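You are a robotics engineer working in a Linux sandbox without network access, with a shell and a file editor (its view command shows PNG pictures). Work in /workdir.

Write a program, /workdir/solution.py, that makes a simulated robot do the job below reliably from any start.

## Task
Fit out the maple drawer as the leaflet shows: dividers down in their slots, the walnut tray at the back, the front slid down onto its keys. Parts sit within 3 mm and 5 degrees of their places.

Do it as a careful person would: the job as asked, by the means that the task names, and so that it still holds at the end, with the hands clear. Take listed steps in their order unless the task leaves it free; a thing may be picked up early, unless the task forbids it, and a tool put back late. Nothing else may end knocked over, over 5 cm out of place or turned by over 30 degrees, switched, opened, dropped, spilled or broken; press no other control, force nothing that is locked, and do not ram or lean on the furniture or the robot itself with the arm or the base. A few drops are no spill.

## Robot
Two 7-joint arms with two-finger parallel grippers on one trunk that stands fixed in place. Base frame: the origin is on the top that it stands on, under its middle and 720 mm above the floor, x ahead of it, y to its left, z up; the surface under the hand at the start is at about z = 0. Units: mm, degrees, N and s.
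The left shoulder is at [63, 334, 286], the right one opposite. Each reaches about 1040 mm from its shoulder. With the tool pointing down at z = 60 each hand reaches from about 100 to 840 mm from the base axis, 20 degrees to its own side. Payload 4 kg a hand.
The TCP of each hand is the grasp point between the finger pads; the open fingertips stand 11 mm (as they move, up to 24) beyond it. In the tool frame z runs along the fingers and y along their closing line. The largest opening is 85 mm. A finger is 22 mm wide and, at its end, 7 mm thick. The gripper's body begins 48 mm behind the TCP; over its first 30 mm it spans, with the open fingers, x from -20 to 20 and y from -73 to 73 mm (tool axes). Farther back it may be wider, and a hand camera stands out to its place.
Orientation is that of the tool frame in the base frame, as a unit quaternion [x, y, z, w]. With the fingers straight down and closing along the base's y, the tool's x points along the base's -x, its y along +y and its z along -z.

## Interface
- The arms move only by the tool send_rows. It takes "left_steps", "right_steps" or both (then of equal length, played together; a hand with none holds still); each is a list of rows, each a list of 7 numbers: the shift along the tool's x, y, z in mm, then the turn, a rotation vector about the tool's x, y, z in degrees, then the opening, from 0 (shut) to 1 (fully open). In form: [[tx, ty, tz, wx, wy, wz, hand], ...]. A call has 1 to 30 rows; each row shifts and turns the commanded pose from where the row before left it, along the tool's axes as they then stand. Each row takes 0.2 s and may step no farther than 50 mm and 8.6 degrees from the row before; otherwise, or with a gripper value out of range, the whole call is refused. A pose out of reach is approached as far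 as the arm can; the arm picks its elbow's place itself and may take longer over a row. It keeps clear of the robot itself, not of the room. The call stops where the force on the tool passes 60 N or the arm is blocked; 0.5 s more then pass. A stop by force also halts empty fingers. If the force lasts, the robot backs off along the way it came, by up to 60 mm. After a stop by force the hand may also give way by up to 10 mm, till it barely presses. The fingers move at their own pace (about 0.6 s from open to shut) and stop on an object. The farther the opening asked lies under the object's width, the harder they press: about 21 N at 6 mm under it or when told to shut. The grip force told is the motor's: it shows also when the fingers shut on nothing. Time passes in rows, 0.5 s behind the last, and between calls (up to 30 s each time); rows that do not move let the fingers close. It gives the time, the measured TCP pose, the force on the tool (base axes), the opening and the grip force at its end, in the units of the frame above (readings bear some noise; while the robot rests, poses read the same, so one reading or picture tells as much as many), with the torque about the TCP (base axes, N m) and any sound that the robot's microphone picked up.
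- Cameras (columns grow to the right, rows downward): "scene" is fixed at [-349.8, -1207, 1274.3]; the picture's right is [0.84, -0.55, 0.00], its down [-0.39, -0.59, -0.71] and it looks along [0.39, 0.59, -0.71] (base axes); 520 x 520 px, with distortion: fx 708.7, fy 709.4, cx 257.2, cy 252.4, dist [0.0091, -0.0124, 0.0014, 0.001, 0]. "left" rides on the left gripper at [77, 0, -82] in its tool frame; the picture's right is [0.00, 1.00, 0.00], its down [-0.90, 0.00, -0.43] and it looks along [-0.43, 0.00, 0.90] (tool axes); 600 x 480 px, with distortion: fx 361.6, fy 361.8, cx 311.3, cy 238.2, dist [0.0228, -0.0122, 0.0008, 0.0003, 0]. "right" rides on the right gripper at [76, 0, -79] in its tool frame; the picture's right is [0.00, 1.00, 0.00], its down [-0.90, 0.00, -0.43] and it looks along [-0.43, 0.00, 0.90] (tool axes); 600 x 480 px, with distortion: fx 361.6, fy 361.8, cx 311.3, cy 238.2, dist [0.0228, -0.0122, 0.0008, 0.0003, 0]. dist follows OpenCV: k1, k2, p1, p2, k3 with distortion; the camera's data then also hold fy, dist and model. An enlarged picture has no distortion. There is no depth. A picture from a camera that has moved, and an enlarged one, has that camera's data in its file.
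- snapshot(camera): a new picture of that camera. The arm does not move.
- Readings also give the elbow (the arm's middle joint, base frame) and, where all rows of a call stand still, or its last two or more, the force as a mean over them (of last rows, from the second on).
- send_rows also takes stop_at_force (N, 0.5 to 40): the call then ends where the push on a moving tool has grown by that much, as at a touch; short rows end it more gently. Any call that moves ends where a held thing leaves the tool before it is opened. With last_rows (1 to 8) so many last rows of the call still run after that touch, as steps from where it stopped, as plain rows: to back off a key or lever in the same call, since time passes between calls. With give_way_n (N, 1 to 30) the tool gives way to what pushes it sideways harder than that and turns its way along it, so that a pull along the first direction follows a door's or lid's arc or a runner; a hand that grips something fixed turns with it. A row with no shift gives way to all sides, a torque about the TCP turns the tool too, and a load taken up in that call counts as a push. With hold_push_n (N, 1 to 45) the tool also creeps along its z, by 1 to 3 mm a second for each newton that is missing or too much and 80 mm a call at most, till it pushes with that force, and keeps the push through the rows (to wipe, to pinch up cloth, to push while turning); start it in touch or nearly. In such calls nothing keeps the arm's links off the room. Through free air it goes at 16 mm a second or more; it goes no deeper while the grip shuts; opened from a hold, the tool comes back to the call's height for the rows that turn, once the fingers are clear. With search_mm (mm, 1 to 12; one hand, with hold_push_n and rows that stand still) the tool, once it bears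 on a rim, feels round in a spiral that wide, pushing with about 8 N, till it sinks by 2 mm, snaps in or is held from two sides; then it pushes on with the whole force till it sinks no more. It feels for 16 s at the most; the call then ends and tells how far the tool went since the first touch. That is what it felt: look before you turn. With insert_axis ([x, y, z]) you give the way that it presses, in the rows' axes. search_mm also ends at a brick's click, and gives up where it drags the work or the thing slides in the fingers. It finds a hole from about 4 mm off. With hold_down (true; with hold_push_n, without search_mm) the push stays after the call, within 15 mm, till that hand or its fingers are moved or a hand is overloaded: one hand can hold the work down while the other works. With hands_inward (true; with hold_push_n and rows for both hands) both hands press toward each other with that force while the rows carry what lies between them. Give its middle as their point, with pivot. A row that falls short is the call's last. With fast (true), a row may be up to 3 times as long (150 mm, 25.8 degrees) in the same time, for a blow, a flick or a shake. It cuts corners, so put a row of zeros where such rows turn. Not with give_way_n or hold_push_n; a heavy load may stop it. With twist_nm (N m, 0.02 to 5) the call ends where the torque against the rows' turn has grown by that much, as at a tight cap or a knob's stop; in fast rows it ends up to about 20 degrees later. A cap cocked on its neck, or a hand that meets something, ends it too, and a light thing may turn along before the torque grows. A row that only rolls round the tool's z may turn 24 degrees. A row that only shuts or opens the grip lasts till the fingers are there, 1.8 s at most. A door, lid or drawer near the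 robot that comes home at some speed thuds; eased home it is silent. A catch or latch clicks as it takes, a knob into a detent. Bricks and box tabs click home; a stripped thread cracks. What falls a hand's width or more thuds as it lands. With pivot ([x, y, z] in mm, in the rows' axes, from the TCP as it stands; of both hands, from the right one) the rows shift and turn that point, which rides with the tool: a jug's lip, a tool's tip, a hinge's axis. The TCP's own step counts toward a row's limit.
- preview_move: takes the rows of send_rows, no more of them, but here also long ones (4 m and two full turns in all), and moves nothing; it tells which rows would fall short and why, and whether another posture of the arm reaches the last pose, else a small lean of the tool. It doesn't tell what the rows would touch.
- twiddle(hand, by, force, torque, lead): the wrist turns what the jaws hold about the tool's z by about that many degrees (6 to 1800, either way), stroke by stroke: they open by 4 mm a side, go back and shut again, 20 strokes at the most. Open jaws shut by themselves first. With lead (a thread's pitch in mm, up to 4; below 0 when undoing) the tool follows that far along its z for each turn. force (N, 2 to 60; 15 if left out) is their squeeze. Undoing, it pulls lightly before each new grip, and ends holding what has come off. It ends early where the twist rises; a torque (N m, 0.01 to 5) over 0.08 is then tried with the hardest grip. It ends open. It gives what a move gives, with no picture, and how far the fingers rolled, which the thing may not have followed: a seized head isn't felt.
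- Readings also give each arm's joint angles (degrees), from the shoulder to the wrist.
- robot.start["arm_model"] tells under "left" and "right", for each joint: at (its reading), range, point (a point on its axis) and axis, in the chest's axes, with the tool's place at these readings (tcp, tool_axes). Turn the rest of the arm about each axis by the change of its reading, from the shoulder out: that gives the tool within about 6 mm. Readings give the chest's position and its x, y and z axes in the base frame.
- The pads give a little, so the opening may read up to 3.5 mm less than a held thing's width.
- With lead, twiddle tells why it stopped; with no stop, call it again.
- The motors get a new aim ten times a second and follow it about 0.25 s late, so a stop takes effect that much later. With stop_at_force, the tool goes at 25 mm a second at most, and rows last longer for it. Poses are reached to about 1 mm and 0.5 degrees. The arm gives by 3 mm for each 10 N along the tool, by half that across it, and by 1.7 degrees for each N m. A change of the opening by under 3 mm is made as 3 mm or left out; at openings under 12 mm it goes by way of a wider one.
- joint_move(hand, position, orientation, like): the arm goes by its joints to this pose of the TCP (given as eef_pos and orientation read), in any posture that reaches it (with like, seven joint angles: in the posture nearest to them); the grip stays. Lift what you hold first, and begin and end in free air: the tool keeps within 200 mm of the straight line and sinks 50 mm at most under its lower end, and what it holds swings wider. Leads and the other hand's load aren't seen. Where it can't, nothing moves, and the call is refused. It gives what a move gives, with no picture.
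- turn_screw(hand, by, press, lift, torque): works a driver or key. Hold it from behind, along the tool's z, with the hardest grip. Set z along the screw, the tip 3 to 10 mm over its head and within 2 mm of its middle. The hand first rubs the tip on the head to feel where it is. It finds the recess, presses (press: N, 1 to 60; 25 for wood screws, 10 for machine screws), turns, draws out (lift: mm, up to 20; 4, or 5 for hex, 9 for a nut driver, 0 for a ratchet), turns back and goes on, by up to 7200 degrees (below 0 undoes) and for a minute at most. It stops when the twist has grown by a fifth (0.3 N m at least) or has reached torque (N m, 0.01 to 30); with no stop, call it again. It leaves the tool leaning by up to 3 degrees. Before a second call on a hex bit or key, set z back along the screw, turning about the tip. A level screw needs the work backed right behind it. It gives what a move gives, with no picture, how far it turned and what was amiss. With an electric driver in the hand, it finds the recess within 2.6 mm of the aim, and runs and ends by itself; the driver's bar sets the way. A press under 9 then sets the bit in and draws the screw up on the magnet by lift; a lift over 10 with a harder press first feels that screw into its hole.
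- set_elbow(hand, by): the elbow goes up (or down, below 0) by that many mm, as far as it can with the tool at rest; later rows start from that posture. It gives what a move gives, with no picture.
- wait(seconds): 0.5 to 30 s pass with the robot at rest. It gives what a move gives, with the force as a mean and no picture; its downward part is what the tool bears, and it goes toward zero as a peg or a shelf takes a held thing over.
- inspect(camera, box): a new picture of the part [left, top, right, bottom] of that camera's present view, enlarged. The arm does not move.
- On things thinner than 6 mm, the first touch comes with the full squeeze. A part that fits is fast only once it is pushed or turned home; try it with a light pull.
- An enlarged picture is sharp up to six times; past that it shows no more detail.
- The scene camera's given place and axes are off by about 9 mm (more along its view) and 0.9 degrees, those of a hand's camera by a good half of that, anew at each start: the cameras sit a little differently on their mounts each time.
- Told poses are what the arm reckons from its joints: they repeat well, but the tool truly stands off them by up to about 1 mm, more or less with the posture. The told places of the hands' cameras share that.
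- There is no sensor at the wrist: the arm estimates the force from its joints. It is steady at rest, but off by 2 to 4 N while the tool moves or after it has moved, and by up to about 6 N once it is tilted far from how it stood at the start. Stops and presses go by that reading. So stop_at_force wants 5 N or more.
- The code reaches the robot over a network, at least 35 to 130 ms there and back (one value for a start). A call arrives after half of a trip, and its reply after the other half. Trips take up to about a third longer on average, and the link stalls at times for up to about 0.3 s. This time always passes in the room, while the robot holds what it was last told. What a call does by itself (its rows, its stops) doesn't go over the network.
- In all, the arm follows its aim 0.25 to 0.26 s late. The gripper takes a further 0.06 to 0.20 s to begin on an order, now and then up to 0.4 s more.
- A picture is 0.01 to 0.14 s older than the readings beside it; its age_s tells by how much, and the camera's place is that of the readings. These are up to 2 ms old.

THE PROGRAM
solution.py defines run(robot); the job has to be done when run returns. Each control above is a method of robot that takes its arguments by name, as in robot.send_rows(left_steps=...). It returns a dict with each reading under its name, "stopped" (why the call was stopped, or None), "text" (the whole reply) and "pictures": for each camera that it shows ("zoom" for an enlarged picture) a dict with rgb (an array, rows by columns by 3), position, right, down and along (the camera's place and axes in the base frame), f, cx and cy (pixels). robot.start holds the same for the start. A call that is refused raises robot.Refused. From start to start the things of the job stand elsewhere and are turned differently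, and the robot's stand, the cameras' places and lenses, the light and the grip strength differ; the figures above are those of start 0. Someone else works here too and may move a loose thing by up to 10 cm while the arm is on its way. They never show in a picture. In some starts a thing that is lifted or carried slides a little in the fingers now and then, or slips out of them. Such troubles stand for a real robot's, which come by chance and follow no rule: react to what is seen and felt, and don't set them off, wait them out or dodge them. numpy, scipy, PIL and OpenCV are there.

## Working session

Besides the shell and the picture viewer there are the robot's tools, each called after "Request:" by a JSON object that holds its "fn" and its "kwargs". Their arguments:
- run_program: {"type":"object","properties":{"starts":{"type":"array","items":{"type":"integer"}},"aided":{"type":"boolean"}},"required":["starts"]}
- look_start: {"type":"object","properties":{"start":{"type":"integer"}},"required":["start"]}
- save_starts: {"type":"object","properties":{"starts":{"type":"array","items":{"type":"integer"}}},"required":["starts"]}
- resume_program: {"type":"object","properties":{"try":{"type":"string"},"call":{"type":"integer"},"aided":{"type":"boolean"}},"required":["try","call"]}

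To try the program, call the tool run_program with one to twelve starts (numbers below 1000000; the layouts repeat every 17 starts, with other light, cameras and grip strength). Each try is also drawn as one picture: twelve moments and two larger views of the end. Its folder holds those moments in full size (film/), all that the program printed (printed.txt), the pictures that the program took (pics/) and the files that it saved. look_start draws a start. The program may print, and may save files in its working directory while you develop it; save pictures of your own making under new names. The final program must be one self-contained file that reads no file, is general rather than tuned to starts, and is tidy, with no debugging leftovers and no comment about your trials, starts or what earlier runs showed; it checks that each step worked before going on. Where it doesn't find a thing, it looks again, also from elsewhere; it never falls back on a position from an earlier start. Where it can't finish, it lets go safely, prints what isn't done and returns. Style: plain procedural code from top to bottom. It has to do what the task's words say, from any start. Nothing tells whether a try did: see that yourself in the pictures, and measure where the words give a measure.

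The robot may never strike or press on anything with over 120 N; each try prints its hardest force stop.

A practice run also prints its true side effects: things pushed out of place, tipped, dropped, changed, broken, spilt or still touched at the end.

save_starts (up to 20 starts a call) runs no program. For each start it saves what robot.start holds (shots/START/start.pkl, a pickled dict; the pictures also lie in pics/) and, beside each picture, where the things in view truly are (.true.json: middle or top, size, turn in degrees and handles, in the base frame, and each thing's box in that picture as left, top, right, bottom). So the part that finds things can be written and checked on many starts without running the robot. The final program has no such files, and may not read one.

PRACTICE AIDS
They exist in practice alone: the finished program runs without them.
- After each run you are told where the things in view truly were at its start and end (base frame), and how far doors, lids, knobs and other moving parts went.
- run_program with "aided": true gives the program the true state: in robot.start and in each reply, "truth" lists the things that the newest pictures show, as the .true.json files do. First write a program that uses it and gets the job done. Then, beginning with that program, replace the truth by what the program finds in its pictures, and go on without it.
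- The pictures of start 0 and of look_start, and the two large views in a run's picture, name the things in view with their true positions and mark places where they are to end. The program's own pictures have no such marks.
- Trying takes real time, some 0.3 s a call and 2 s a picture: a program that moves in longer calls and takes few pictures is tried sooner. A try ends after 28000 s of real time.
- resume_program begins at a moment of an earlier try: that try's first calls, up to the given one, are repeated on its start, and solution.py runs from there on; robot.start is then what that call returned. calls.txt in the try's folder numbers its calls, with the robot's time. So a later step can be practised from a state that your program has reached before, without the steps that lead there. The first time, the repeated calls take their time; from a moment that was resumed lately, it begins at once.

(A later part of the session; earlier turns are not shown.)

View /tmp/m.jpg

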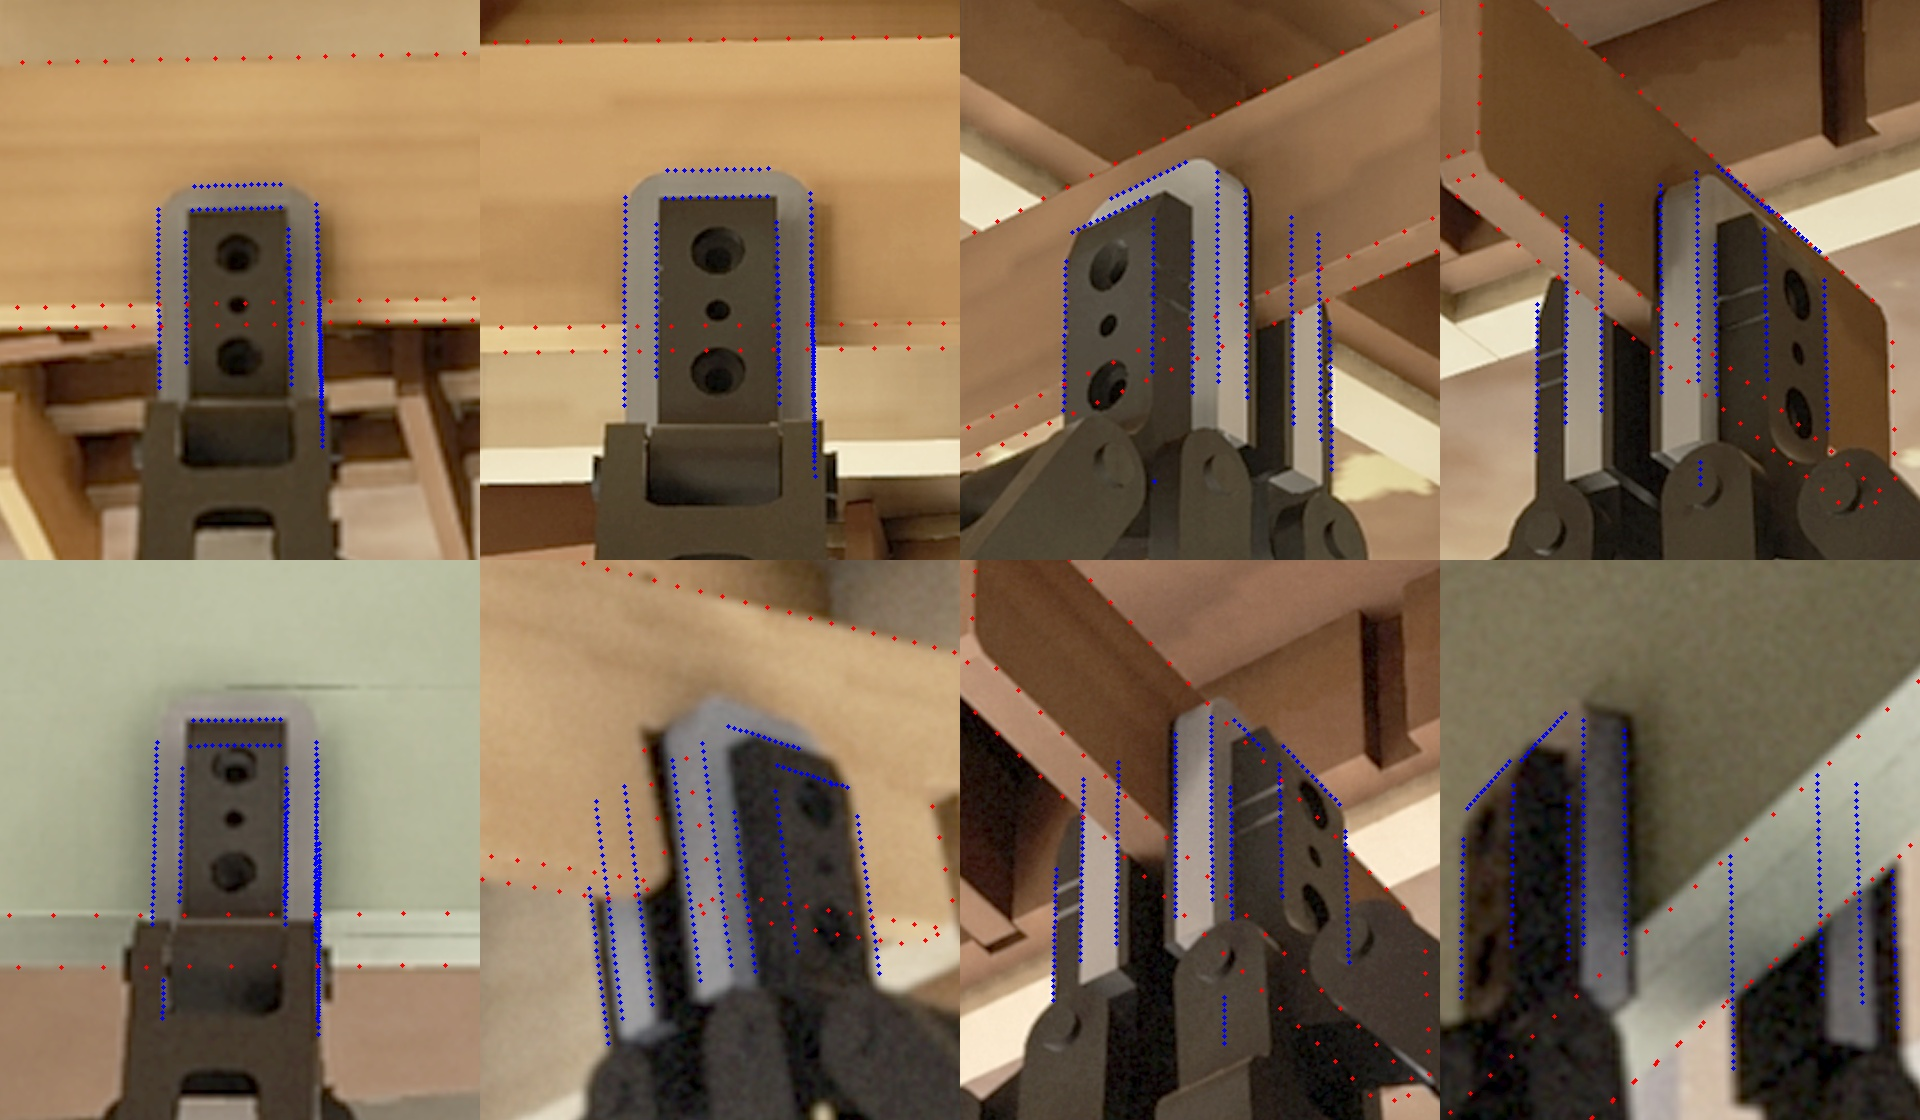

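```bash
cd /workdir; ls; wc -l src/*.py; cat src/a_geometry.py
```

```text
dev
pics
runs
shots
solution.py
src
start0
  167 src/a_geometry.py
  284 src/b_vision.py
  255 src/c_motion.py
  183 src/d_finding.py
  204 src/e_taking.py
  243 src/f_job.py
 1336 total
"""Fit out the maple drawer: dividers, tray, slats and front. Units: mm, degrees, N.

Poses are 4 x 4 matrices in the base frame. Every part has its origin in the middle
of its top and its x along its length; the keys of the box are on its -y side.
"""
from itertools import product
from types import SimpleNamespace

import cv2
import numpy as np
from numpy.linalg import inv, norm
from scipy import fft
from scipy.optimize import least_squares
from scipy.spatial.transform import Rotation


# ---------------------------------------------------------------- poses

def frame(turn, place):
    pose = np.eye(4)
    pose[:3, :3] = turn
    pose[:3, 3] = place
    return pose


def shift(x=0.0, y=0.0, z=0.0, rx=0.0, ry=0.0, rz=0.0):
    """The pose made of a shift and a rotation vector."""
    return frame(Rotation.from_rotvec([rx, ry, rz], degrees=True).as_matrix(), [x, y, z])


def numbers(pose):
    """The shift and the rotation vector of a pose."""
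    return np.r_[pose[:3, 3], Rotation.from_matrix(pose[:3, :3]).as_rotvec(degrees=True)]


def carry(pose, points):
    return np.asarray(points, float) @ pose[:3, :3].T + pose[:3, 3]


def wrap(angle):
    return (angle + 180) % 360 - 180


def yaw_of(pose):
    return np.degrees(np.arctan2(-pose[0, 1], pose[1, 1]))


def level(pose, z=None):
    """The same place and heading, without any tilt."""
    return shift(pose[0, 3], pose[1, 3], pose[2, 3] if z is None else z, rz=yaw_of(pose))


HALF_TURN = shift(rz=180)
DOWN = shift(ry=180)
MOUNT = shift(76.8, 0, -81, ry=-25.5) @ shift(rz=90)


# ---------------------------------------------------------------- the parts of the kit

def make_shape(lines, blocks, step, size=None):
    """A shape is points along its edges, their directions, the blocks that it fills and its size."""
    points, ways = [], []
    for start, end in np.array(lines, float):
        count = max(2, round(norm(end - start) / step))
        points.append(start + np.outer((np.arange(count) + 0.5) / count, end - start))
        ways.append(np.tile((end - start) / norm(end - start), (count, 1)))
    return SimpleNamespace(points=np.vstack(points), ways=np.vstack(ways), blocks=np.array(blocks, float),
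                           size=np.array(size, float))


def corners_of(blocks):
    return np.array([corner for block in blocks for corner in product(*np.transpose(block))], float)


def block_shape(blocks, step):
    """The twelve edges of each block."""
    lines = [(corners[a], corners[a + bit]) for corners in corners_of(blocks).reshape(-1, 8, 3)
             for bit in (1, 2, 4) for a in range(8) if not a & bit]
    return make_shape(lines, blocks, step)


def stretches(half, cuts, margin):
    """What is left of -half..half between the 7 mm wide cuts."""
    ends = [-half + margin] + [c + s * (3.5 + margin) for c in cuts for s in (-1, 1)] + [half - margin]
    return list(zip(ends[::2], ends[1::2]))


def tub_shape(length, width, height, wall, floor, slots_x, slots_y):
    """An open box with upright slots in its walls."""
    lines, blocks = [], []
    for along, across, slots, order in ((length / 2, width / 2, slots_x, [0, 1, 2]),
                                        (width / 2, length / 2, slots_y, [1, 0, 2])):
        for side in (-1, 1):
            outer, inner, low = side * across, side * (across - wall), floor - height
            found = [((2 - along, outer, z), (along - 2, outer, z)) for z in (0, -height)]
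            for a, b in stretches(along - wall, slots, 1.5):
                found += [((a, inner, z), (b, inner, z)) for z in (0, low)]
            for edge in [c + s for c in slots for s in (-3.5, 3.5)]:
                found.append(((edge, inner, -2), (edge, inner, low + 3)))
            lines += [np.array(line)[:, order] for line in found]
            blocks.append(np.sort(np.array([(-along, inner, -height), (along, outer, 0)])[:, order], 0))
    blocks.append(((-length / 2, -width / 2, -height), (length / 2, width / 2, floor - height)))
    return make_shape(lines, blocks, 6, (length, width, height))


def plate_shape(length, height, notches_up=(), notches_down=(), tabs=()):
    """A 6 mm board with chamfered corners, notches, and tabs at the ends named."""
    half, lines = length / 2, []
    for y in (-3, 3):
        lines += [((a, y, 0), (b, y, 0)) for a, b in stretches(half, notches_up, 2.5)]
        lines += [((a, y, -height), (b, y, -height))
                  for a, b in stretches(half - 6 * bool(tabs), notches_down, 3)]
        for cuts, top in ((notches_up, -2), (notches_down, -20)):
            lines += [((c + s, y, top), (c + s, y, top - 17)) for c in cuts for s in (-3.5, 3.5)]
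        for end in (-1, 1):
            foot = end * (half - 6.5 * (end in tabs))
            lines += [((end * half, y, -2), (end * half, y, 1 - height / 2)),
                      ((foot, y, -1 - height / 2), (foot, y, 2 - height))]
    for x, inward in [(-half, 2), (half, -2)] + [(c + 3.5 * s, 2 * s) for c in notches_up for s in (-1, 1)]:
        lines += [((x, -2, -2), (x, 2, -2)), ((x + inward, -2, 0), (x + inward, 2, 0))]
    return make_shape(lines, [((-half, -3, -height), (half, 3, 0))], 4, (length, 6, height))


def front_shape():
    """The drawer front: the bevel, the frame and the knob are on its -y side, the grooves in its back."""
    lines = [((-153, y, z), (153, y, z)) for y in (-8, 8) for z in (0, -105)]
    lines += [((x, y, -2), (x, y, -103)) for x in (-155, 155) for y in (-8, 8)]
    lines += [((x, -6, 0), (x, 6, 0)) for x in (-155, 155)]
    lines += [((-149, -12, z), (149, -12, z)) for z in (-4, -101)]
    lines += [((x, -12, -6), (x, -12, -99)) for x in (-151, 151)]
    lines += [((c + s, 8, -37), (c + s, 8, -101)) for c in (-90, 90) for s in (-4.8, 4.8)]
    rim = [(11 * np.cos(a), -30, 11 * np.sin(a) - 52.5) for a in np.radians(range(0, 361, 30))]
    blocks = [((-155, -8, -105), (155, 8, 0)), ((-151, -12, -101), (151, 0, -4)), ((-8, -32, -60), (8, -12, -45))]
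    return make_shape(lines + list(zip(rim, rim[1:])), blocks, 6, (310, 16, 105))


def group_shape(members):
    """Several shapes as one; members are (shape, pose) without any turn."""
    return SimpleNamespace(points=np.vstack([s.points + p[:3, 3] for s, p in members]),
                           ways=np.vstack([s.ways for s, p in members]),
                           blocks=np.vstack([s.blocks + p[:3, 3] for s, p in members]))


SHAPES = {
    'box': tub_shape(300, 250, 85, 12, 8, (-46, 46), (-40, 12, 64)),
    'tray': tub_shape(273, 104, 33, 8, 5, (-65.8, 0, 65.8), ()),
    'long': plate_shape(233, 40, notches_up=(-70, -40, 12, 64)),
    'cross': plate_shape(283, 40, notches_down=(-46, 46)),
    'middle': plate_shape(98, 40, tabs=(-1, 1)),
    'side': plate_shape(98, 40, tabs=(-1,)),
    'slat': plate_shape(95, 28),
    'front': front_shape(),
}


def rack(kinds, pitch, half_width, half_length, more=()):
    """What a rack holds and the blocks that it fills, about the middle of the dividers' tops."""
    slots = pitch * (np.arange(len(kinds)) - (len(kinds) - 1) / 2)
    rails = [((x, a, -40), (x + 12, b, -26)) for x in (-half_width, half_width - 12)
             for a, b in stretches(half_length, slots, 0)]
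    base = ((-half_width, -half_length, -46), (half_width, half_length, -40))
    return SimpleNamespace(members=[(kind, shift(0, y, SHAPES[kind].size[2] - 40)) for kind, y in zip(kinds, slots)],
                           blocks=np.array([base, *rails, *more], float))


STAND = [((-68, 117, -46), (68, 158, -40))] + [((x, y, -40), (x + 12, y + 9, -24)) for x in (-68, 56) for y in (117, 149)]
RACKS = [rack(['long', 'cross'] * 2, 45, 65, 90, STAND), rack(['side', 'middle', 'side'] + ['slat'] * 3, 43, 25, 129)]
```

```bash
cd /workdir; cat src/b_vision.py
```

```text
# ---------------------------------------------------------------- seeing

def make_view(picture):
    """A picture without distortion, with the told pose of the hand that took it."""
    lens = np.array([[picture['f'], 0, picture['cx']],
                     [0, picture.get('fy', picture['f']), picture['cy']], [0, 0, 1]])
    image = np.sqrt(picture['rgb'].astype(np.float32) + 8)
    if picture.get('dist') is not None:
        maps = cv2.initUndistortRectifyMap(lens, np.array(picture['dist'], float), None, lens,
                                           image.shape[1::-1], cv2.CV_32FC1)
        image = cv2.remap(image, *maps, cv2.INTER_CUBIC, borderMode=cv2.BORDER_REPLICATE)
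    axes = Rotation.from_matrix(np.stack([picture[k] for k in ('right', 'down', 'along')], 1))
    eye = frame(axes.as_matrix(), picture['position'])
    return SimpleNamespace(image=image, lens=lens, eye=eye, hand=eye @ inv(MOUNT), blockers=[],
                           field=edge_field(image, 0.8))


def edge_field(image, blur):
    """For each pixel, how clear an edge it lies on, times (cos, sin) of twice its direction."""
    image = cv2.GaussianBlur(image, (0, 0), blur)
    gx, gy = cv2.Sobel(image, cv2.CV_32F, 1, 0), cv2.Sobel(image, cv2.CV_32F, 0, 1)
    field = np.dstack([(gx * gx - gy * gy).sum(2), (2 * gx * gy).sum(2)])
    power = norm(field, axis=2)
    floor = 6 * np.median(power[power > 0]) + 0.5 * cv2.GaussianBlur(power, (0, 0), 2.5)
    return field / (power + floor)[..., None]


def pixels(view, seen):
    """Where points, given in the camera's frame, lie in its picture."""
    depth = np.maximum(seen[..., 2:], 1)
    return seen[..., :2] / depth * view.lens.diagonal()[:2] + view.lens[:2, 2]


def behind(blocks, eye, points):
    """Which points the blocks hide from the eye; all in the blocks' frame."""
    ray = eye - points
    ray[np.abs(ray) < 1e-9] = 1e-9
    low = (blocks[:, None, 0] + 0.2 - points) / ray
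    high = (blocks[:, None, 1] - 0.2 - points) / ray
    enter, leave = np.minimum(low, high).max(2), np.maximum(low, high).min(2)
    return ((leave > np.maximum(enter, 0)) & (enter < 1)).any(0)


def in_sight(view, shape, pose, others):
    """The shape's edge points and directions that the view can show."""
    seen = carry(inv(view.eye) @ pose, shape.points)
    spot = pixels(view, seen)
    good = (seen[:, 2] > 20) & (spot > 6).all(1) & (spot < np.array(view.image.shape[1::-1]) - 7).all(1)
    for blocks, place in [(shape.blocks, pose)] + view.blockers + list(others):
        good &= ~behind(blocks, (inv(place) @ view.eye)[:3, 3], carry(inv(place) @ pose, shape.points))
    slant = norm(np.cross(seen, shape.ways @ (inv(view.eye) @ pose)[:3, :3].T), axis=1) / norm(seen, axis=1)
    good &= slant > 0.2
    return shape.points[good], shape.ways[good]


def projected(view, poses, points, ways):
    """Pixels of edge points for each of several poses, and the edges' unit normals there."""
    poses = (inv(view.eye) @ poses).astype(np.float32)
    turns = poses[:, :3, :3].transpose(0, 2, 1)
    seen = points.astype(np.float32) @ turns + poses[:, None, :3, 3]
    way = ways.astype(np.float32) @ turns
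    run = way[..., :2] * seen[..., 2:] - seen[..., :2] * way[..., 2:]
    run /= np.sqrt((run * run).sum(2, keepdims=True)) + 1e-6
    return pixels(view, seen), run[..., ::-1] * np.float32([-1, 1])


def agreement(sights, poses):
    """For each pose, how well the edge points in sight lie on edges of the pictures (up to 1)."""
    total, count = np.zeros(len(poses)), 0
    for view, points, ways in sights:
        if len(points):
            spot, normal = projected(view, poses, points, ways)
            field = cv2.remap(view.field, spot.astype(np.float32), None, cv2.INTER_LINEAR)
            nx, ny = normal[..., 0], normal[..., 1]
            total += (field[..., 0] * (nx * nx - ny * ny) + field[..., 1] * 2 * nx * ny).sum(1)
            count += len(points)
    return total / (count + 5)


def settle(views, shape, pose, spread, others=(), tries=600):
    """The best of many poses within about the spread (six numbers) of a guess, and its score."""
    chance = np.random.default_rng(0)
    best, width, score = np.zeros((1, 6)), np.array(spread, float), 0.0
    for _ in range(5):
        sights = [(view, *in_sight(view, shape, pose @ shift(*best[0]), others)) for view in views]
        thin = 1 + sum(len(sight[1]) for sight in sights) // 400
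        sights = [(view, points[::thin], ways[::thin]) for view, points, ways in sights]
        steps = np.vstack([best, best[chance.integers(len(best), size=tries)]
                           + chance.uniform(-1, 1, (tries, 6)) * width])
        poses = np.tile(np.eye(4), (len(steps), 1, 1))
        poses[:, :3, :3] = Rotation.from_rotvec(steps[:, 3:], degrees=True).as_matrix()
        poses[:, :3, 3] = steps[:, :3]
        scores = agreement(sights, pose @ poses)
        best, score = steps[np.argsort(-scores)[:8]], scores.max()
        width *= 0.45
        tries = max(200, tries // 2)
    return pose @ shift(*best[0]), score


def nearest_edges(view, spot, normal, reach):
    """How far along each normal the clearest edge within reach lies, and whether there is one."""
    steps = np.arange(-reach - 1.5, reach + 1.6, 0.5)
    line = spot[:, None] + steps[:, None] * normal[:, None]
    along = (normal[:, ::-1] * [1, -1])[:, None]
    profile = sum(cv2.remap(view.image, (line + k * along).astype(np.float32), None, cv2.INTER_CUBIC)
                  for k in (-2, -1, 0, 1, 2)) / 5
    slope = norm(profile[:, 2:] - profile[:, :-2], axis=2)
    left, middle, right = slope[:, :-2], slope[:, 1:-1], slope[:, 2:]
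    steps = steps[2:-2]
    peaks = middle * (middle >= left) * (middle > right) * np.exp(-(steps / reach) ** 2)
    pick = np.arange(len(spot)), peaks.argmax(1)
    bend = np.minimum(left[pick] - 2 * middle[pick] + right[pick], -1e-6)
    return steps[pick[1]] + 0.25 * (left - right)[pick] / bend, peaks[pick] > 0.2


def refine(views, shape, pose, doubt, others=(), guess=None):
    """Lay the shape's edges on those of the pictures. doubt says how far the pose may leave the guess."""
    guess = pose if guess is None else guess
    weight = 1 / np.maximum(doubt, 1e-3) ** 2
    nudges = np.array([np.eye(4)] + [shift(*row) for row in 0.2 * np.eye(6)])
    for reach in (3, 2, 1.5, 1.5):
        slopes, misses = [np.zeros((0, 6))], [np.zeros(0)]
        for view in views:
            points, ways = in_sight(view, shape, pose, others)
            if len(points):
                spot, normal = projected(view, pose @ nudges, points, ways)
                zoom = max(1.0, view.lens[0, 0] / 700)
                miss, found = nearest_edges(view, spot[0], normal[0], reach * zoom)
                slopes.append(((spot[1:] - spot[0]) * normal[0]).sum(2).T[found] / 0.2 / zoom)
                misses.append(miss[found] / zoom)
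        slope, miss = np.vstack(slopes), np.concatenate(misses)
        step, away = np.zeros(6), numbers(inv(guess) @ pose)
        for _ in range(6):
            trust = 1 / (0.4 ** 2 + (miss - slope @ step) ** 2 * (3 / reach) ** 2)
            step = np.linalg.solve((slope.T * trust) @ slope + np.diag(weight),
                                   (slope.T * trust) @ miss - weight * away)
        pose = pose @ shift(*step)
    return pose


def score_of(views, shape, pose, others=()):
    return agreement([(view, *in_sight(view, shape, pose, others)) for view in views], pose[None])[0]


def evidence(views, shape, pose, others):
    """How many edge points speak for a pose, less those that speak against it."""
    sights = [(view, *in_sight(view, shape, pose, others)) for view in views]
    return (agreement(sights, pose[None])[0] - 0.2) * sum(len(sight[1]) for sight in sights)


def candidates(view, shape, height, count):
    """Level poses at which the outline of the shape's top shows best, anywhere in the picture."""
    cell, size = 2.5, 400
    eye, look = view.eye[:3, 3], view.eye[:3, :3] @ [0, -0.15, 1]
    corner = (eye + look * (height - eye[2]) / look[2])[:2] - cell * size / 2
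    plane = np.array([[cell, 0, corner[0]], [0, cell, corner[1]], [0, 0, height], [0, 0, 1]])
    warp = view.lens @ (inv(view.eye) @ plane)[:3]
    flags = cv2.INTER_LINEAR | cv2.WARP_INVERSE_MAP
    flat = cv2.warpPerspective(cv2.GaussianBlur(view.image, (0, 0), 0.6), warp, (size, size), flags=flags)
    keep = cv2.erode(cv2.warpPerspective(view.keep, warp, (size, size), flags=flags), np.ones((3, 3)))
    field = edge_field(flat, 0.7) * (keep & cv2.erode(np.uint8(flat[..., 0] > 0), np.ones((7, 7))))[..., None]
    spectrum = fft.fft2(field[..., 0] + np.complex64(1j) * field[..., 1])
    top = (shape.points[:, 2] > -13) & (shape.ways[:, 2] == 0)
    points = (shape.points[top, 0] + 1j * shape.points[top, 1]) / cell
    normals = -(shape.ways[top, 0] + 1j * shape.ways[top, 1]) ** 2
    best, heading = np.zeros((size, size), np.float32), np.zeros((size, size))
    for yaw in np.arange(0, 180, 1.5):
        turn = np.exp(1j * np.radians(yaw))
        spots = np.round(points * turn)
        stamp = np.zeros((size, size), np.complex64)
        np.add.at(stamp, (spots.imag.astype(int), spots.real.astype(int)), normals * turn ** 2)
        score = fft.ifft2(spectrum * fft.fft2(stamp).conj()).real
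        heading[score > best] = yaw
        best = np.maximum(best, score)
    rows, columns = np.nonzero(best == cv2.dilate(best, np.ones((5, 5))))
    order = np.argsort(-best[rows, columns])[:count]
    return [shift(*(corner + cell * np.array([columns[k], rows[k]])), height, rz=heading[rows[k], columns[k]])
            for k in order]


def clearance(points, others):
    """The least distance of the points from the blocks; below zero inside one."""
    least = 99.0
    for blocks, place in others:
        local = carry(inv(place), points)
        out = np.maximum(blocks[:, None, 0] - local, local - blocks[:, None, 1])
        least = min(least, (norm(np.maximum(out, 0), axis=2) + np.minimum(out.max(2), 0)).min())
    return least


def without_known(view, others):
    """The view with the fingers and the edges of known things wiped out."""
    keep = np.ones(view.image.shape[:2], np.uint8)
    for blocks, place in others:
        points, _ = in_sight(view, block_shape(blocks, 1.5), place, others)
        keep[tuple(np.round(pixels(view, carry(inv(view.eye) @ place, points))).astype(int).T[::-1])] = 0
    for corners in carry(inv(view.eye) @ view.hand, corners_of(view.blockers[0][0][2:])).reshape(-1, 8, 3):
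        cv2.fillConvexPoly(keep, cv2.convexHull(pixels(view, corners).astype(np.int32)), 0)
    keep = cv2.erode(keep, np.ones((3, 3)))
    return SimpleNamespace(**{**vars(view), 'field': view.field * keep[..., None], 'keep': keep})


def locate(view, shape, height, others=(), spread=(5, 5, 1, 0, 0, 1.5), count=10):
    """Look for an upright thing all over a picture, where nothing else stands: its best pose and score."""
    free = [pose for pose in candidates(without_known(view, others), shape, height, 5 * count)
            if clearance(carry(pose, shape.points), others) > -2 and abs(pose[1, 3]) < 700]
    found = [settle([view], shape, pose @ turn, spread, others, 300)
             for pose in free[:count] for turn in (np.eye(4), HALF_TURN)]
    return max(found + [(np.eye(4), 0.0)], key=lambda entry: entry[1])


def edges_in_space(views, spot, count):
    """Straight edges near a spot that the views agree on, as pairs of ends, the best first."""
    heights, shares = np.arange(0, 150, 2.0), np.linspace(0.05, 0.95, 7, dtype=np.float32)[:, None]
    found = []
    for view in views:
        eye = view.eye[:3, 3]
        for ends in cv2.createLineSegmentDetector().detect(np.uint8(15 * view.image.mean(2)))[0].reshape(-1, 2, 2):
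            rays = np.c_[ends, [1, 1]] @ inv(view.lens).T @ view.eye[:3, :3].T
            trace = np.clip(ends[0] + shares * (ends[1] - ends[0]), 0, np.array(view.keep.shape[::-1]) - 1).astype(int)
            if norm(ends[1] - ends[0]) < 18 or rays[:, 2].max() > -0.3 or view.keep[trace[:, 1], trace[:, 0]].mean() < 0.5:
                continue
            places = eye + rays[:, None] * ((heights - eye[2]) / rays[:, 2:])[..., None]
            if norm(places.mean((0, 1))[:2] - spot[:2]) > 240:
                continue
            total = 0
            for other in views:
                if other is not view:
                    first, last = pixels(other, carry(inv(other.eye), places)).astype(np.float32)
                    run = (last - first[:, None]).reshape(-1, 1, 2)
                    field = cv2.remap(other.field, np.repeat(first, len(last), 0)[:, None] + shares * run,
                                      None, cv2.INTER_LINEAR).mean(1)
                    dx, dy = run[:, 0].T
                    total += (field[:, 0] * (dy * dy - dx * dx) - field[:, 1] * 2 * dx * dy) / (dx * dx + dy * dy + 1)
            low, high = divmod(total.argmax(), len(heights))
            found.append((total.max() * norm(ends[1] - ends[0]) ** 0.3, places[0, low], places[1, high]))
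    edges = []
    for _, start, end in sorted(found, key=lambda entry: -entry[0]):
        if len(edges) < count and all(norm(np.cross([start - a, end - a], b - a), axis=1).max() > 1.5 * norm(b - a)
                                      for a, b in edges):
            edges.append((start, end))
    return edges


def flips(shape):
    """The four ways in which a part fills the same space."""
    middle = shift(z=-shape.size[2] / 2)
    return [middle @ turn @ inv(middle) for turn in (np.eye(4), HALF_TURN, DOWN, DOWN @ HALF_TURN)]


def locate_anyhow(views, shape, spot, likely, others, solids):
    """Look for a part that may lie in any way, in likely poses and along each unknown edge: its pose and score."""
    length, width, height = shape.size
    bare = [without_known(view, others) for view in views]
    hull = block_shape([((-length / 2, -width / 2, -height), (length / 2, width / 2, 0))], length / 11)
    sights = [(view, hull.points, hull.ways) for view in bare]
    rolls = np.array([shift(rx=roll) @ shift(y=side * width / 2) for roll in range(0, 360, 3) for side in (-1, 1)])
    guesses = []
    for start, end in edges_in_space(bare, spot, 40):
        way = (end - start) / norm(end - start)
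        line = frame(Rotation.align_vectors([way], [[1, 0, 0]])[0].as_matrix(), (start + end) / 2)
        play = abs(length - norm(end - start)) / 2
        poses = np.vstack([line @ shift(x) @ rolls for x in np.linspace(-play, play, 3 + min(8, int(play / 4)))])
        scores = agreement(sights, poses)
        for k in np.argsort(-scores)[:12]:
            if clearance(carry(poses[k], hull.points), solids) > -5:
                guesses.append((scores[k], poses[k]))
                break

    def best_of(poses, spread, count):
        poses = [settle(bare, shape, pose, spread, others, 400)[0] for pose in poses]
        poses = [pose for pose in poses if -3.5 < clearance(carry(pose, shape.points), solids) < 6]
        return sorted(poses, key=lambda pose: -evidence(bare, shape, pose, others))[:count]

    poses = likely + [pose for _, pose in sorted(guesses, key=lambda entry: -entry[0])[:10]]
    poses = best_of(poses, (8, 2, 2, 4, 1.5, 1.5), 3)
    poses = best_of([pose @ flip for pose in poses for flip in flips(shape)], (5, 4, 2, 20, 0.7, 0.7), 2)
    poses = best_of([pose @ flip for pose in poses for flip in flips(shape)], (3, 1, 1, 3, 0.5, 0.5), 1)
    if not poses:
        return np.eye(4), 0.0
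    pose = refine(views, shape, poses[0], (2, 2, 2, 3, 2, 2), others)
    return pose, score_of(bare, shape, pose, others)
```

```bash
cd /workdir; cat src/c_motion.py
```

```text
# ---------------------------------------------------------------- moving

def tip(opening):
    """How far the fingertips stand beyond the TCP."""
    return 24.7 - (opening - 10.7) ** 2 / 405


def gripper_outline(opening):
    """Points on the outside of the gripper, its camera and the wrist, in the tool's frame."""
    half, end = opening / 2, tip(opening)
    edge = np.array([(11, half, end), (11, half + 7, end), (11, half + 7, end - 5.5), (11, half + 13.5, end - 6.5),
                     (11, half + 13.5, end - 37.5), (14, half + 29, end - 43), (14, half + 30.5, end - 47),
                     (14, 62 + half / 4, -63), (38, 45, -110), (45, 45, -220)])
    edge = np.vstack([np.linspace(a, b, 2 + int(min(8, norm(b - a) / 4))) for a, b in zip(edge, edge[1:])])
    points = [edge * [x, y, 1] for x in (-1, -0.5, 0, 0.5, 1) for y in (-1, 1)]
    camera = [(x, y, -60) for x in np.linspace(50, 100, 6) for y in np.linspace(-45, 45, 10)]
    return np.vstack(points + [camera])


def gripper_blocks(opening):
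    """The blocks that the gripper and the wrist fill, in the tool's frame; the camera's is the last."""
    half, end = opening / 2, tip(opening)
    blocks = [((-38, -45, -160), (38, 45, -48)), ((-48, -48, -330), (48, 48, -160))]
    for reach, inner, outer, back, ahead in ((11.5, half - 0.8, half + 14, end - 39, end + 1),
                                             (16, half - 1, half + 36, end - 64, end - 37),
                                             (20, 0, 65 + half / 4, -85, end - 62)):
        blocks += [((-reach, inner, back), (reach, outer, ahead)), ((-reach, -outer, back), (reach, -inner, ahead))]
    return np.array(blocks + [((38, -45, -130), (100, 45, -60))], float)


def finger_shape(opening):
    """The edges of the fingers' pads and of what carries them, in the tool's frame."""
    lines, blocks, end = [], [], tip(opening)
    for side in (-1, 1):
        face, back, outside = side * (opening / 2 + np.array([1.1, 6.2, 13]))
        for half, near, far, ahead in ((11, face, back, end), (7, back, outside, end - 7.9)):
            lines += [((x, y, ahead - 3), (x, y, end - 32)) for x in (-half, half) for y in (near, far)]
            lines.append(((-6.5, far, ahead), (6.5, far, ahead)))
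            blocks.append(np.sort([(-half, near, end - 37), (half, far, ahead)], 0))
    return make_shape(lines, blocks, 1)


def new_hand(name, side):
    """A hand's pose is the one last commanded; mount is how its camera really sits."""
    return SimpleNamespace(name=name, side=side, shoulder=np.array([60.0, side * 330, 286]), parent=None,
                           pose=np.eye(4), opening=85, mount=np.eye(4), offsets=[np.zeros(6)], parked=False)


def place_of(thing):
    """A thing's pose is given in the frame of its parent: the hand or the part that bears it, if any."""
    return thing.pose if thing.parent is None else place_of(thing.parent) @ thing.pose


def put(thing, place):
    thing.pose = place if thing.parent is None else inv(place_of(thing.parent)) @ place


def obstacles(job, *but):
    return [(t.shape.blocks, place_of(t)) for t in job.things if not t.lost and all(t is not b for b in but)]


def load_of(job, hand):
    """The corners of what a hand carries, in the tool's frame."""
    return [corner for t in job.things if t.parent is hand for corner in carry(t.pose, corners_of(t.shape.blocks))]


def told(job, hand, name):
    return job.reply[f'{hand.name}_{name}']


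def told_pose(job, hand):
    return frame(Rotation.from_quat(told(job, hand, 'orientation')).as_matrix(), told(job, hand, 'eef_pos'))


def measured(job, hand):
    """The hand's last reading, less the steady offset between readings and the camera's told place."""
    pose, offset = told_pose(job, hand), np.mean(hand.offsets[-6:], 0)
    return frame(shift(0, 0, 0, *offset[3:])[:3, :3] @ pose[:3, :3], pose[:3, 3] + offset[:3])


def between(start, end, step=48.0):
    """Poses on the straight way from start to end, a row apart, without the start."""
    spin = numbers(inv(start) @ end)[3:]
    way = end[:3, 3] - start[:3, 3]
    count = int(max(1, np.ceil(norm(way) / step), np.ceil(norm(spin) / 8.4)))
    return [frame(start[:3, :3] @ shift(0, 0, 0, *(spin * k / count))[:3, :3], start[:3, 3] + way * k / count)
            for k in range(1, count + 1)]


def follow(job, hand, poses, step=48.0, **options):
    """Send the hand through the poses. Tells whether it went all the way."""
    poses = [pose for a, b in zip([hand.pose] + poses, poses) for pose in between(a, b, step)]
    hand.parked = False
    for first in range(0, len(poses), 30):
        chain = [hand.pose] + poses[first:first + 30]
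        rows = [[*map(float, numbers(inv(a) @ b)), hand.opening / 85] for a, b in zip(chain, chain[1:])]
        job.reply = job.robot.send_rows(**{hand.name + '_steps': rows}, **options)
        hand.pose = chain[-1]
        if job.reply['stopped'] or 'out of reach' in job.reply['text']:
            log('STOP', (job.reply['stopped'] or '')[:75], [l[:150] for l in job.reply['text'].split('\n') if 'reach' in l or 'meet' in l]) #dev
            hand.pose = measured(job, hand)
            return False
    return True


def move(job, hand, target, step=48.0, rest=0, **options):
    return follow(job, hand, [target] * (1 + rest), step, **options)


def set_fingers(job, hand, opening):
    hand.opening = opening
    move(job, hand, hand.pose, rest=1)


def bearing(hand, spot):
    way = spot - hand.shoulder
    return np.degrees(np.arctan2(way[1], way[0]))


def posture(hand, pose):
    """The arm at this pose with its elbow up: wrist from shoulder, joint angles, wrist bend and turn."""
    wrist = pose[:3, 3] - 309.5 * pose[:3, 2] - hand.shoulder
    span = min(max(norm(wrist), 120), 734)
    swing = np.arctan2(wrist[1], wrist[0])
    upper = np.arctan2(norm(wrist[:2]), wrist[2]) - np.arccos((421 ** 2 + span ** 2 - 314 ** 2) / (842 * span))
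    elbow = np.arccos((span ** 2 - 421 ** 2 - 314 ** 2) / (842 * 314))
    tool = Rotation.from_euler('ZY', [swing, upper + elbow]).as_matrix().T @ pose[:3, :3]
    roll, turn = np.arctan2(tool[1, 2], tool[0, 2]), np.arctan2(-tool[2, 1], tool[2, 0])
    bend = np.arctan2(norm(tool[:2, 2]), tool[2, 2])
    joints = np.degrees([-hand.side * swing, upper, 0, elbow, hand.side * roll, bend, hand.side * turn])
    return SimpleNamespace(wrist=wrist, joints=joints, bend=joints[5], turn=abs(joints[6]))


def strain(hand, pose):
    """Zero where the arm is at ease; grows as the pose nears or passes the ends of its joints."""
    arm = posture(hand, pose)
    excess = [256 - norm(arm.wrist), norm(arm.wrist) - 715, 150 - norm(arm.wrist[:2]), 140 - arm.wrist[2] - 286,
              2 * (arm.bend - 110), 15 - arm.bend, (arm.turn - 145) / 4, 3 * (arm.turn - 166)]
    return sum(value for value in excess if value > 0)


def easiest(hand, poses):
    return min(poses, key=lambda pose: strain(hand, pose) + posture(hand, pose).turn / 100)


def within_reach(hand, pose):
    """The pose, moved level toward the shoulder or away from it as far as the arm needs."""
    wrist, out = posture(hand, pose).wrist, (pose[:3, 3] - hand.shoulder)[:2]
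    out = out / norm(out)
    ahead = wrist[:2] @ out
    near, far = np.sqrt(np.maximum(np.array([266, 718]) ** 2 - wrist @ wrist + ahead ** 2, 160 ** 2))
    return shift(*(out * (np.clip(ahead, near, far) - ahead))) @ pose


def heading(pose):
    """How far a hand is turned about the upright, whatever its lean."""
    return np.degrees(np.arctan2(-pose[1, 0] - pose[0, 1], pose[1, 1] - pose[0, 0]))


def route(job, hand, target, spin, power):
    """Poses to the target: up, across above all things, and down. A high power rights the hand on the way."""
    start, load = hand.pose, load_of(job, hand)
    standing = [t for t in job.things if not t.lost and t.parent is not hand and t.parent is not hand.other]
    safe = max([carry(place_of(t), corners_of(t.shape.blocks))[:, 2].max() + 15 for t in standing] + [100 if load else 150])
    points = np.vstack(load + [gripper_outline(hand.opening)])
    ends = [shift(z=max(0, safe - carry(pose, points)[:, 2].min())) @ pose for pose in (start, target)]
    leans = [numbers(shift(rz=-heading(pose)) @ pose @ DOWN)[3:] for pose in ends]
    way = ends[1][:3, 3] - ends[0][:3, 3]
    count = max(norm(way) / (30 if load else 45), np.hypot(spin, power * norm(leans[1] - leans[0])) / 7.5)
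    poses = []
    for part in np.linspace(0, 1, int(count) + 2):
        lean = leans[0] * (1 - part) ** power + leans[1] * part ** power
        pose = shift(*(ends[0][:3, 3] + way * part), rz=heading(start) + spin * part) @ shift(0, 0, 0, *lean) @ DOWN
        placed = carry(pose, points)
        pose[2, 3] += max(0, safe - placed[:, 2].min())
        if load and np.ptp(load, axis=0).max() > 200 and abs(spin) + norm(way) > 60:
            pose[0, 3] = np.clip(pose[0, 3], 290, 400)
        poses.append(within_reach(hand, pose))
    return [within_reach(hand, ends[0])] + poses + [within_reach(hand, ends[1]), target]


def unwind(job, hand):
    """Bring the elbow back up and the shoulder back round if they have drifted. Tells whether it did."""
    joints = posture(hand, hand.pose).joints
    if np.abs(told(job, hand, 'joint angles') - joints)[[0, 2]].max() < 45 or job.reply['stopped']:
        return False
    try:
        job.reply = job.robot.joint_move(hand=hand.name, position=told(job, hand, 'eef_pos'),
                                         orientation=told(job, hand, 'orientation'), like=joints.tolist())
    except job.robot.Refused:
        return False
    log('unwind', told(job, hand, 'joint angles'), joints.round(), numbers(inv(hand.pose) @ measured(job, hand)), job.reply['stopped']) #dev
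    hand.pose = measured(job, hand)
    return not job.reply['stopped']


def travel(job, hand, target):
    """Go to a pose by the way that suits the wrist best. Tells whether the hand got there."""
    for _ in range(2):
        spin = wrap(heading(target) - heading(hand.pose))
        routes = [route(job, hand, target, turn, power)
                  for turn in (spin, spin - np.copysign(360, spin)) for power in (1, 3)]
        poses = min(routes, key=lambda poses: len(poses) + sum(strain(hand, pose) for pose in poses))
        arrived = follow(job, hand, poses + [target] * 2)
        log('travel', hand.name, target[:3, 3].round(), round(heading(target)), arrived, told(job, hand, 'joint angles')) #dev
        if not unwind(job, hand):
            return arrived
        if arrived:
            return move(job, hand, target, rest=2)
    return False


def tool_pose(x, y, z, yaw, pitch=0.0):
    """Fingers down; at yaw 180 the camera is on the far side of the hand."""
    return shift(x, y, z, rz=yaw) @ DOWN @ shift(ry=pitch)


def view_pose(spot, yaw, distance, pitch=0.0):
    """The hand's pose that has the spot a little above the middle of its picture."""
    pose = tool_pose(0, 0, 0, yaw, pitch)
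    pose[:3, 3] = spot - carry(pose @ MOUNT, distance * np.array([0, -0.15, 0.99]))
    return pose


def park(job, hand):
    """Take a hand to the side, from where its camera sees aslant what is carried over the box."""
    if not hand.parked:
        box, y = job.box.pose, hand.side * 570
        poses = [tool_pose(x, y, 290, np.degrees(np.arctan2(box[1, 3] - y, box[0, 3] - x)), -32) for x in range(200, 501, 50)]
        if not load_of(job, hand):
            hand.opening = 85
        travel(job, hand, min(poses, key=lambda pose: abs((heading(pose) - yaw_of(box)) % 90 - 45) + 3 * strain(hand, pose)))
        hand.parked = True


def look(job, hand, spot=None, span=0):
    """A view from the hand's camera where it stands; if a spot is given, of so many mm about it."""
    if spot is None:
        view = make_view(job.robot.snapshot(camera=hand.name)['pictures'][hand.name])
    else:
        seen = carry(inv(hand.pose @ MOUNT), spot)
        size = np.array([1, 0.8]) * np.clip(360 * span / seen[2], 110, 600)
        corner = np.clip(360 * seen[:2] / seen[2] + [300, 240] - size / 2, 0, [600, 480] - size)
        box = np.r_[corner, corner + size].astype(int).tolist()
        view = make_view(job.robot.inspect(camera=hand.name, box=box)['pictures']['zoom'])
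    reading = told_pose(job, hand)
    hand.offsets.append(np.r_[view.hand[:3, 3] - reading[:3, 3], numbers(view.hand @ inv(reading))[3:]])
    hand.pose = view.hand
    view.blockers = [(gripper_blocks(told(job, hand, 'opening'))[:-1], hand.pose),
                     (gripper_blocks(told(job, hand.other, 'opening')), hand.other.pose)]
    view.told, view.eye = view.eye, view.eye @ hand.mount
    note(view, hand) #dev
    return view
```

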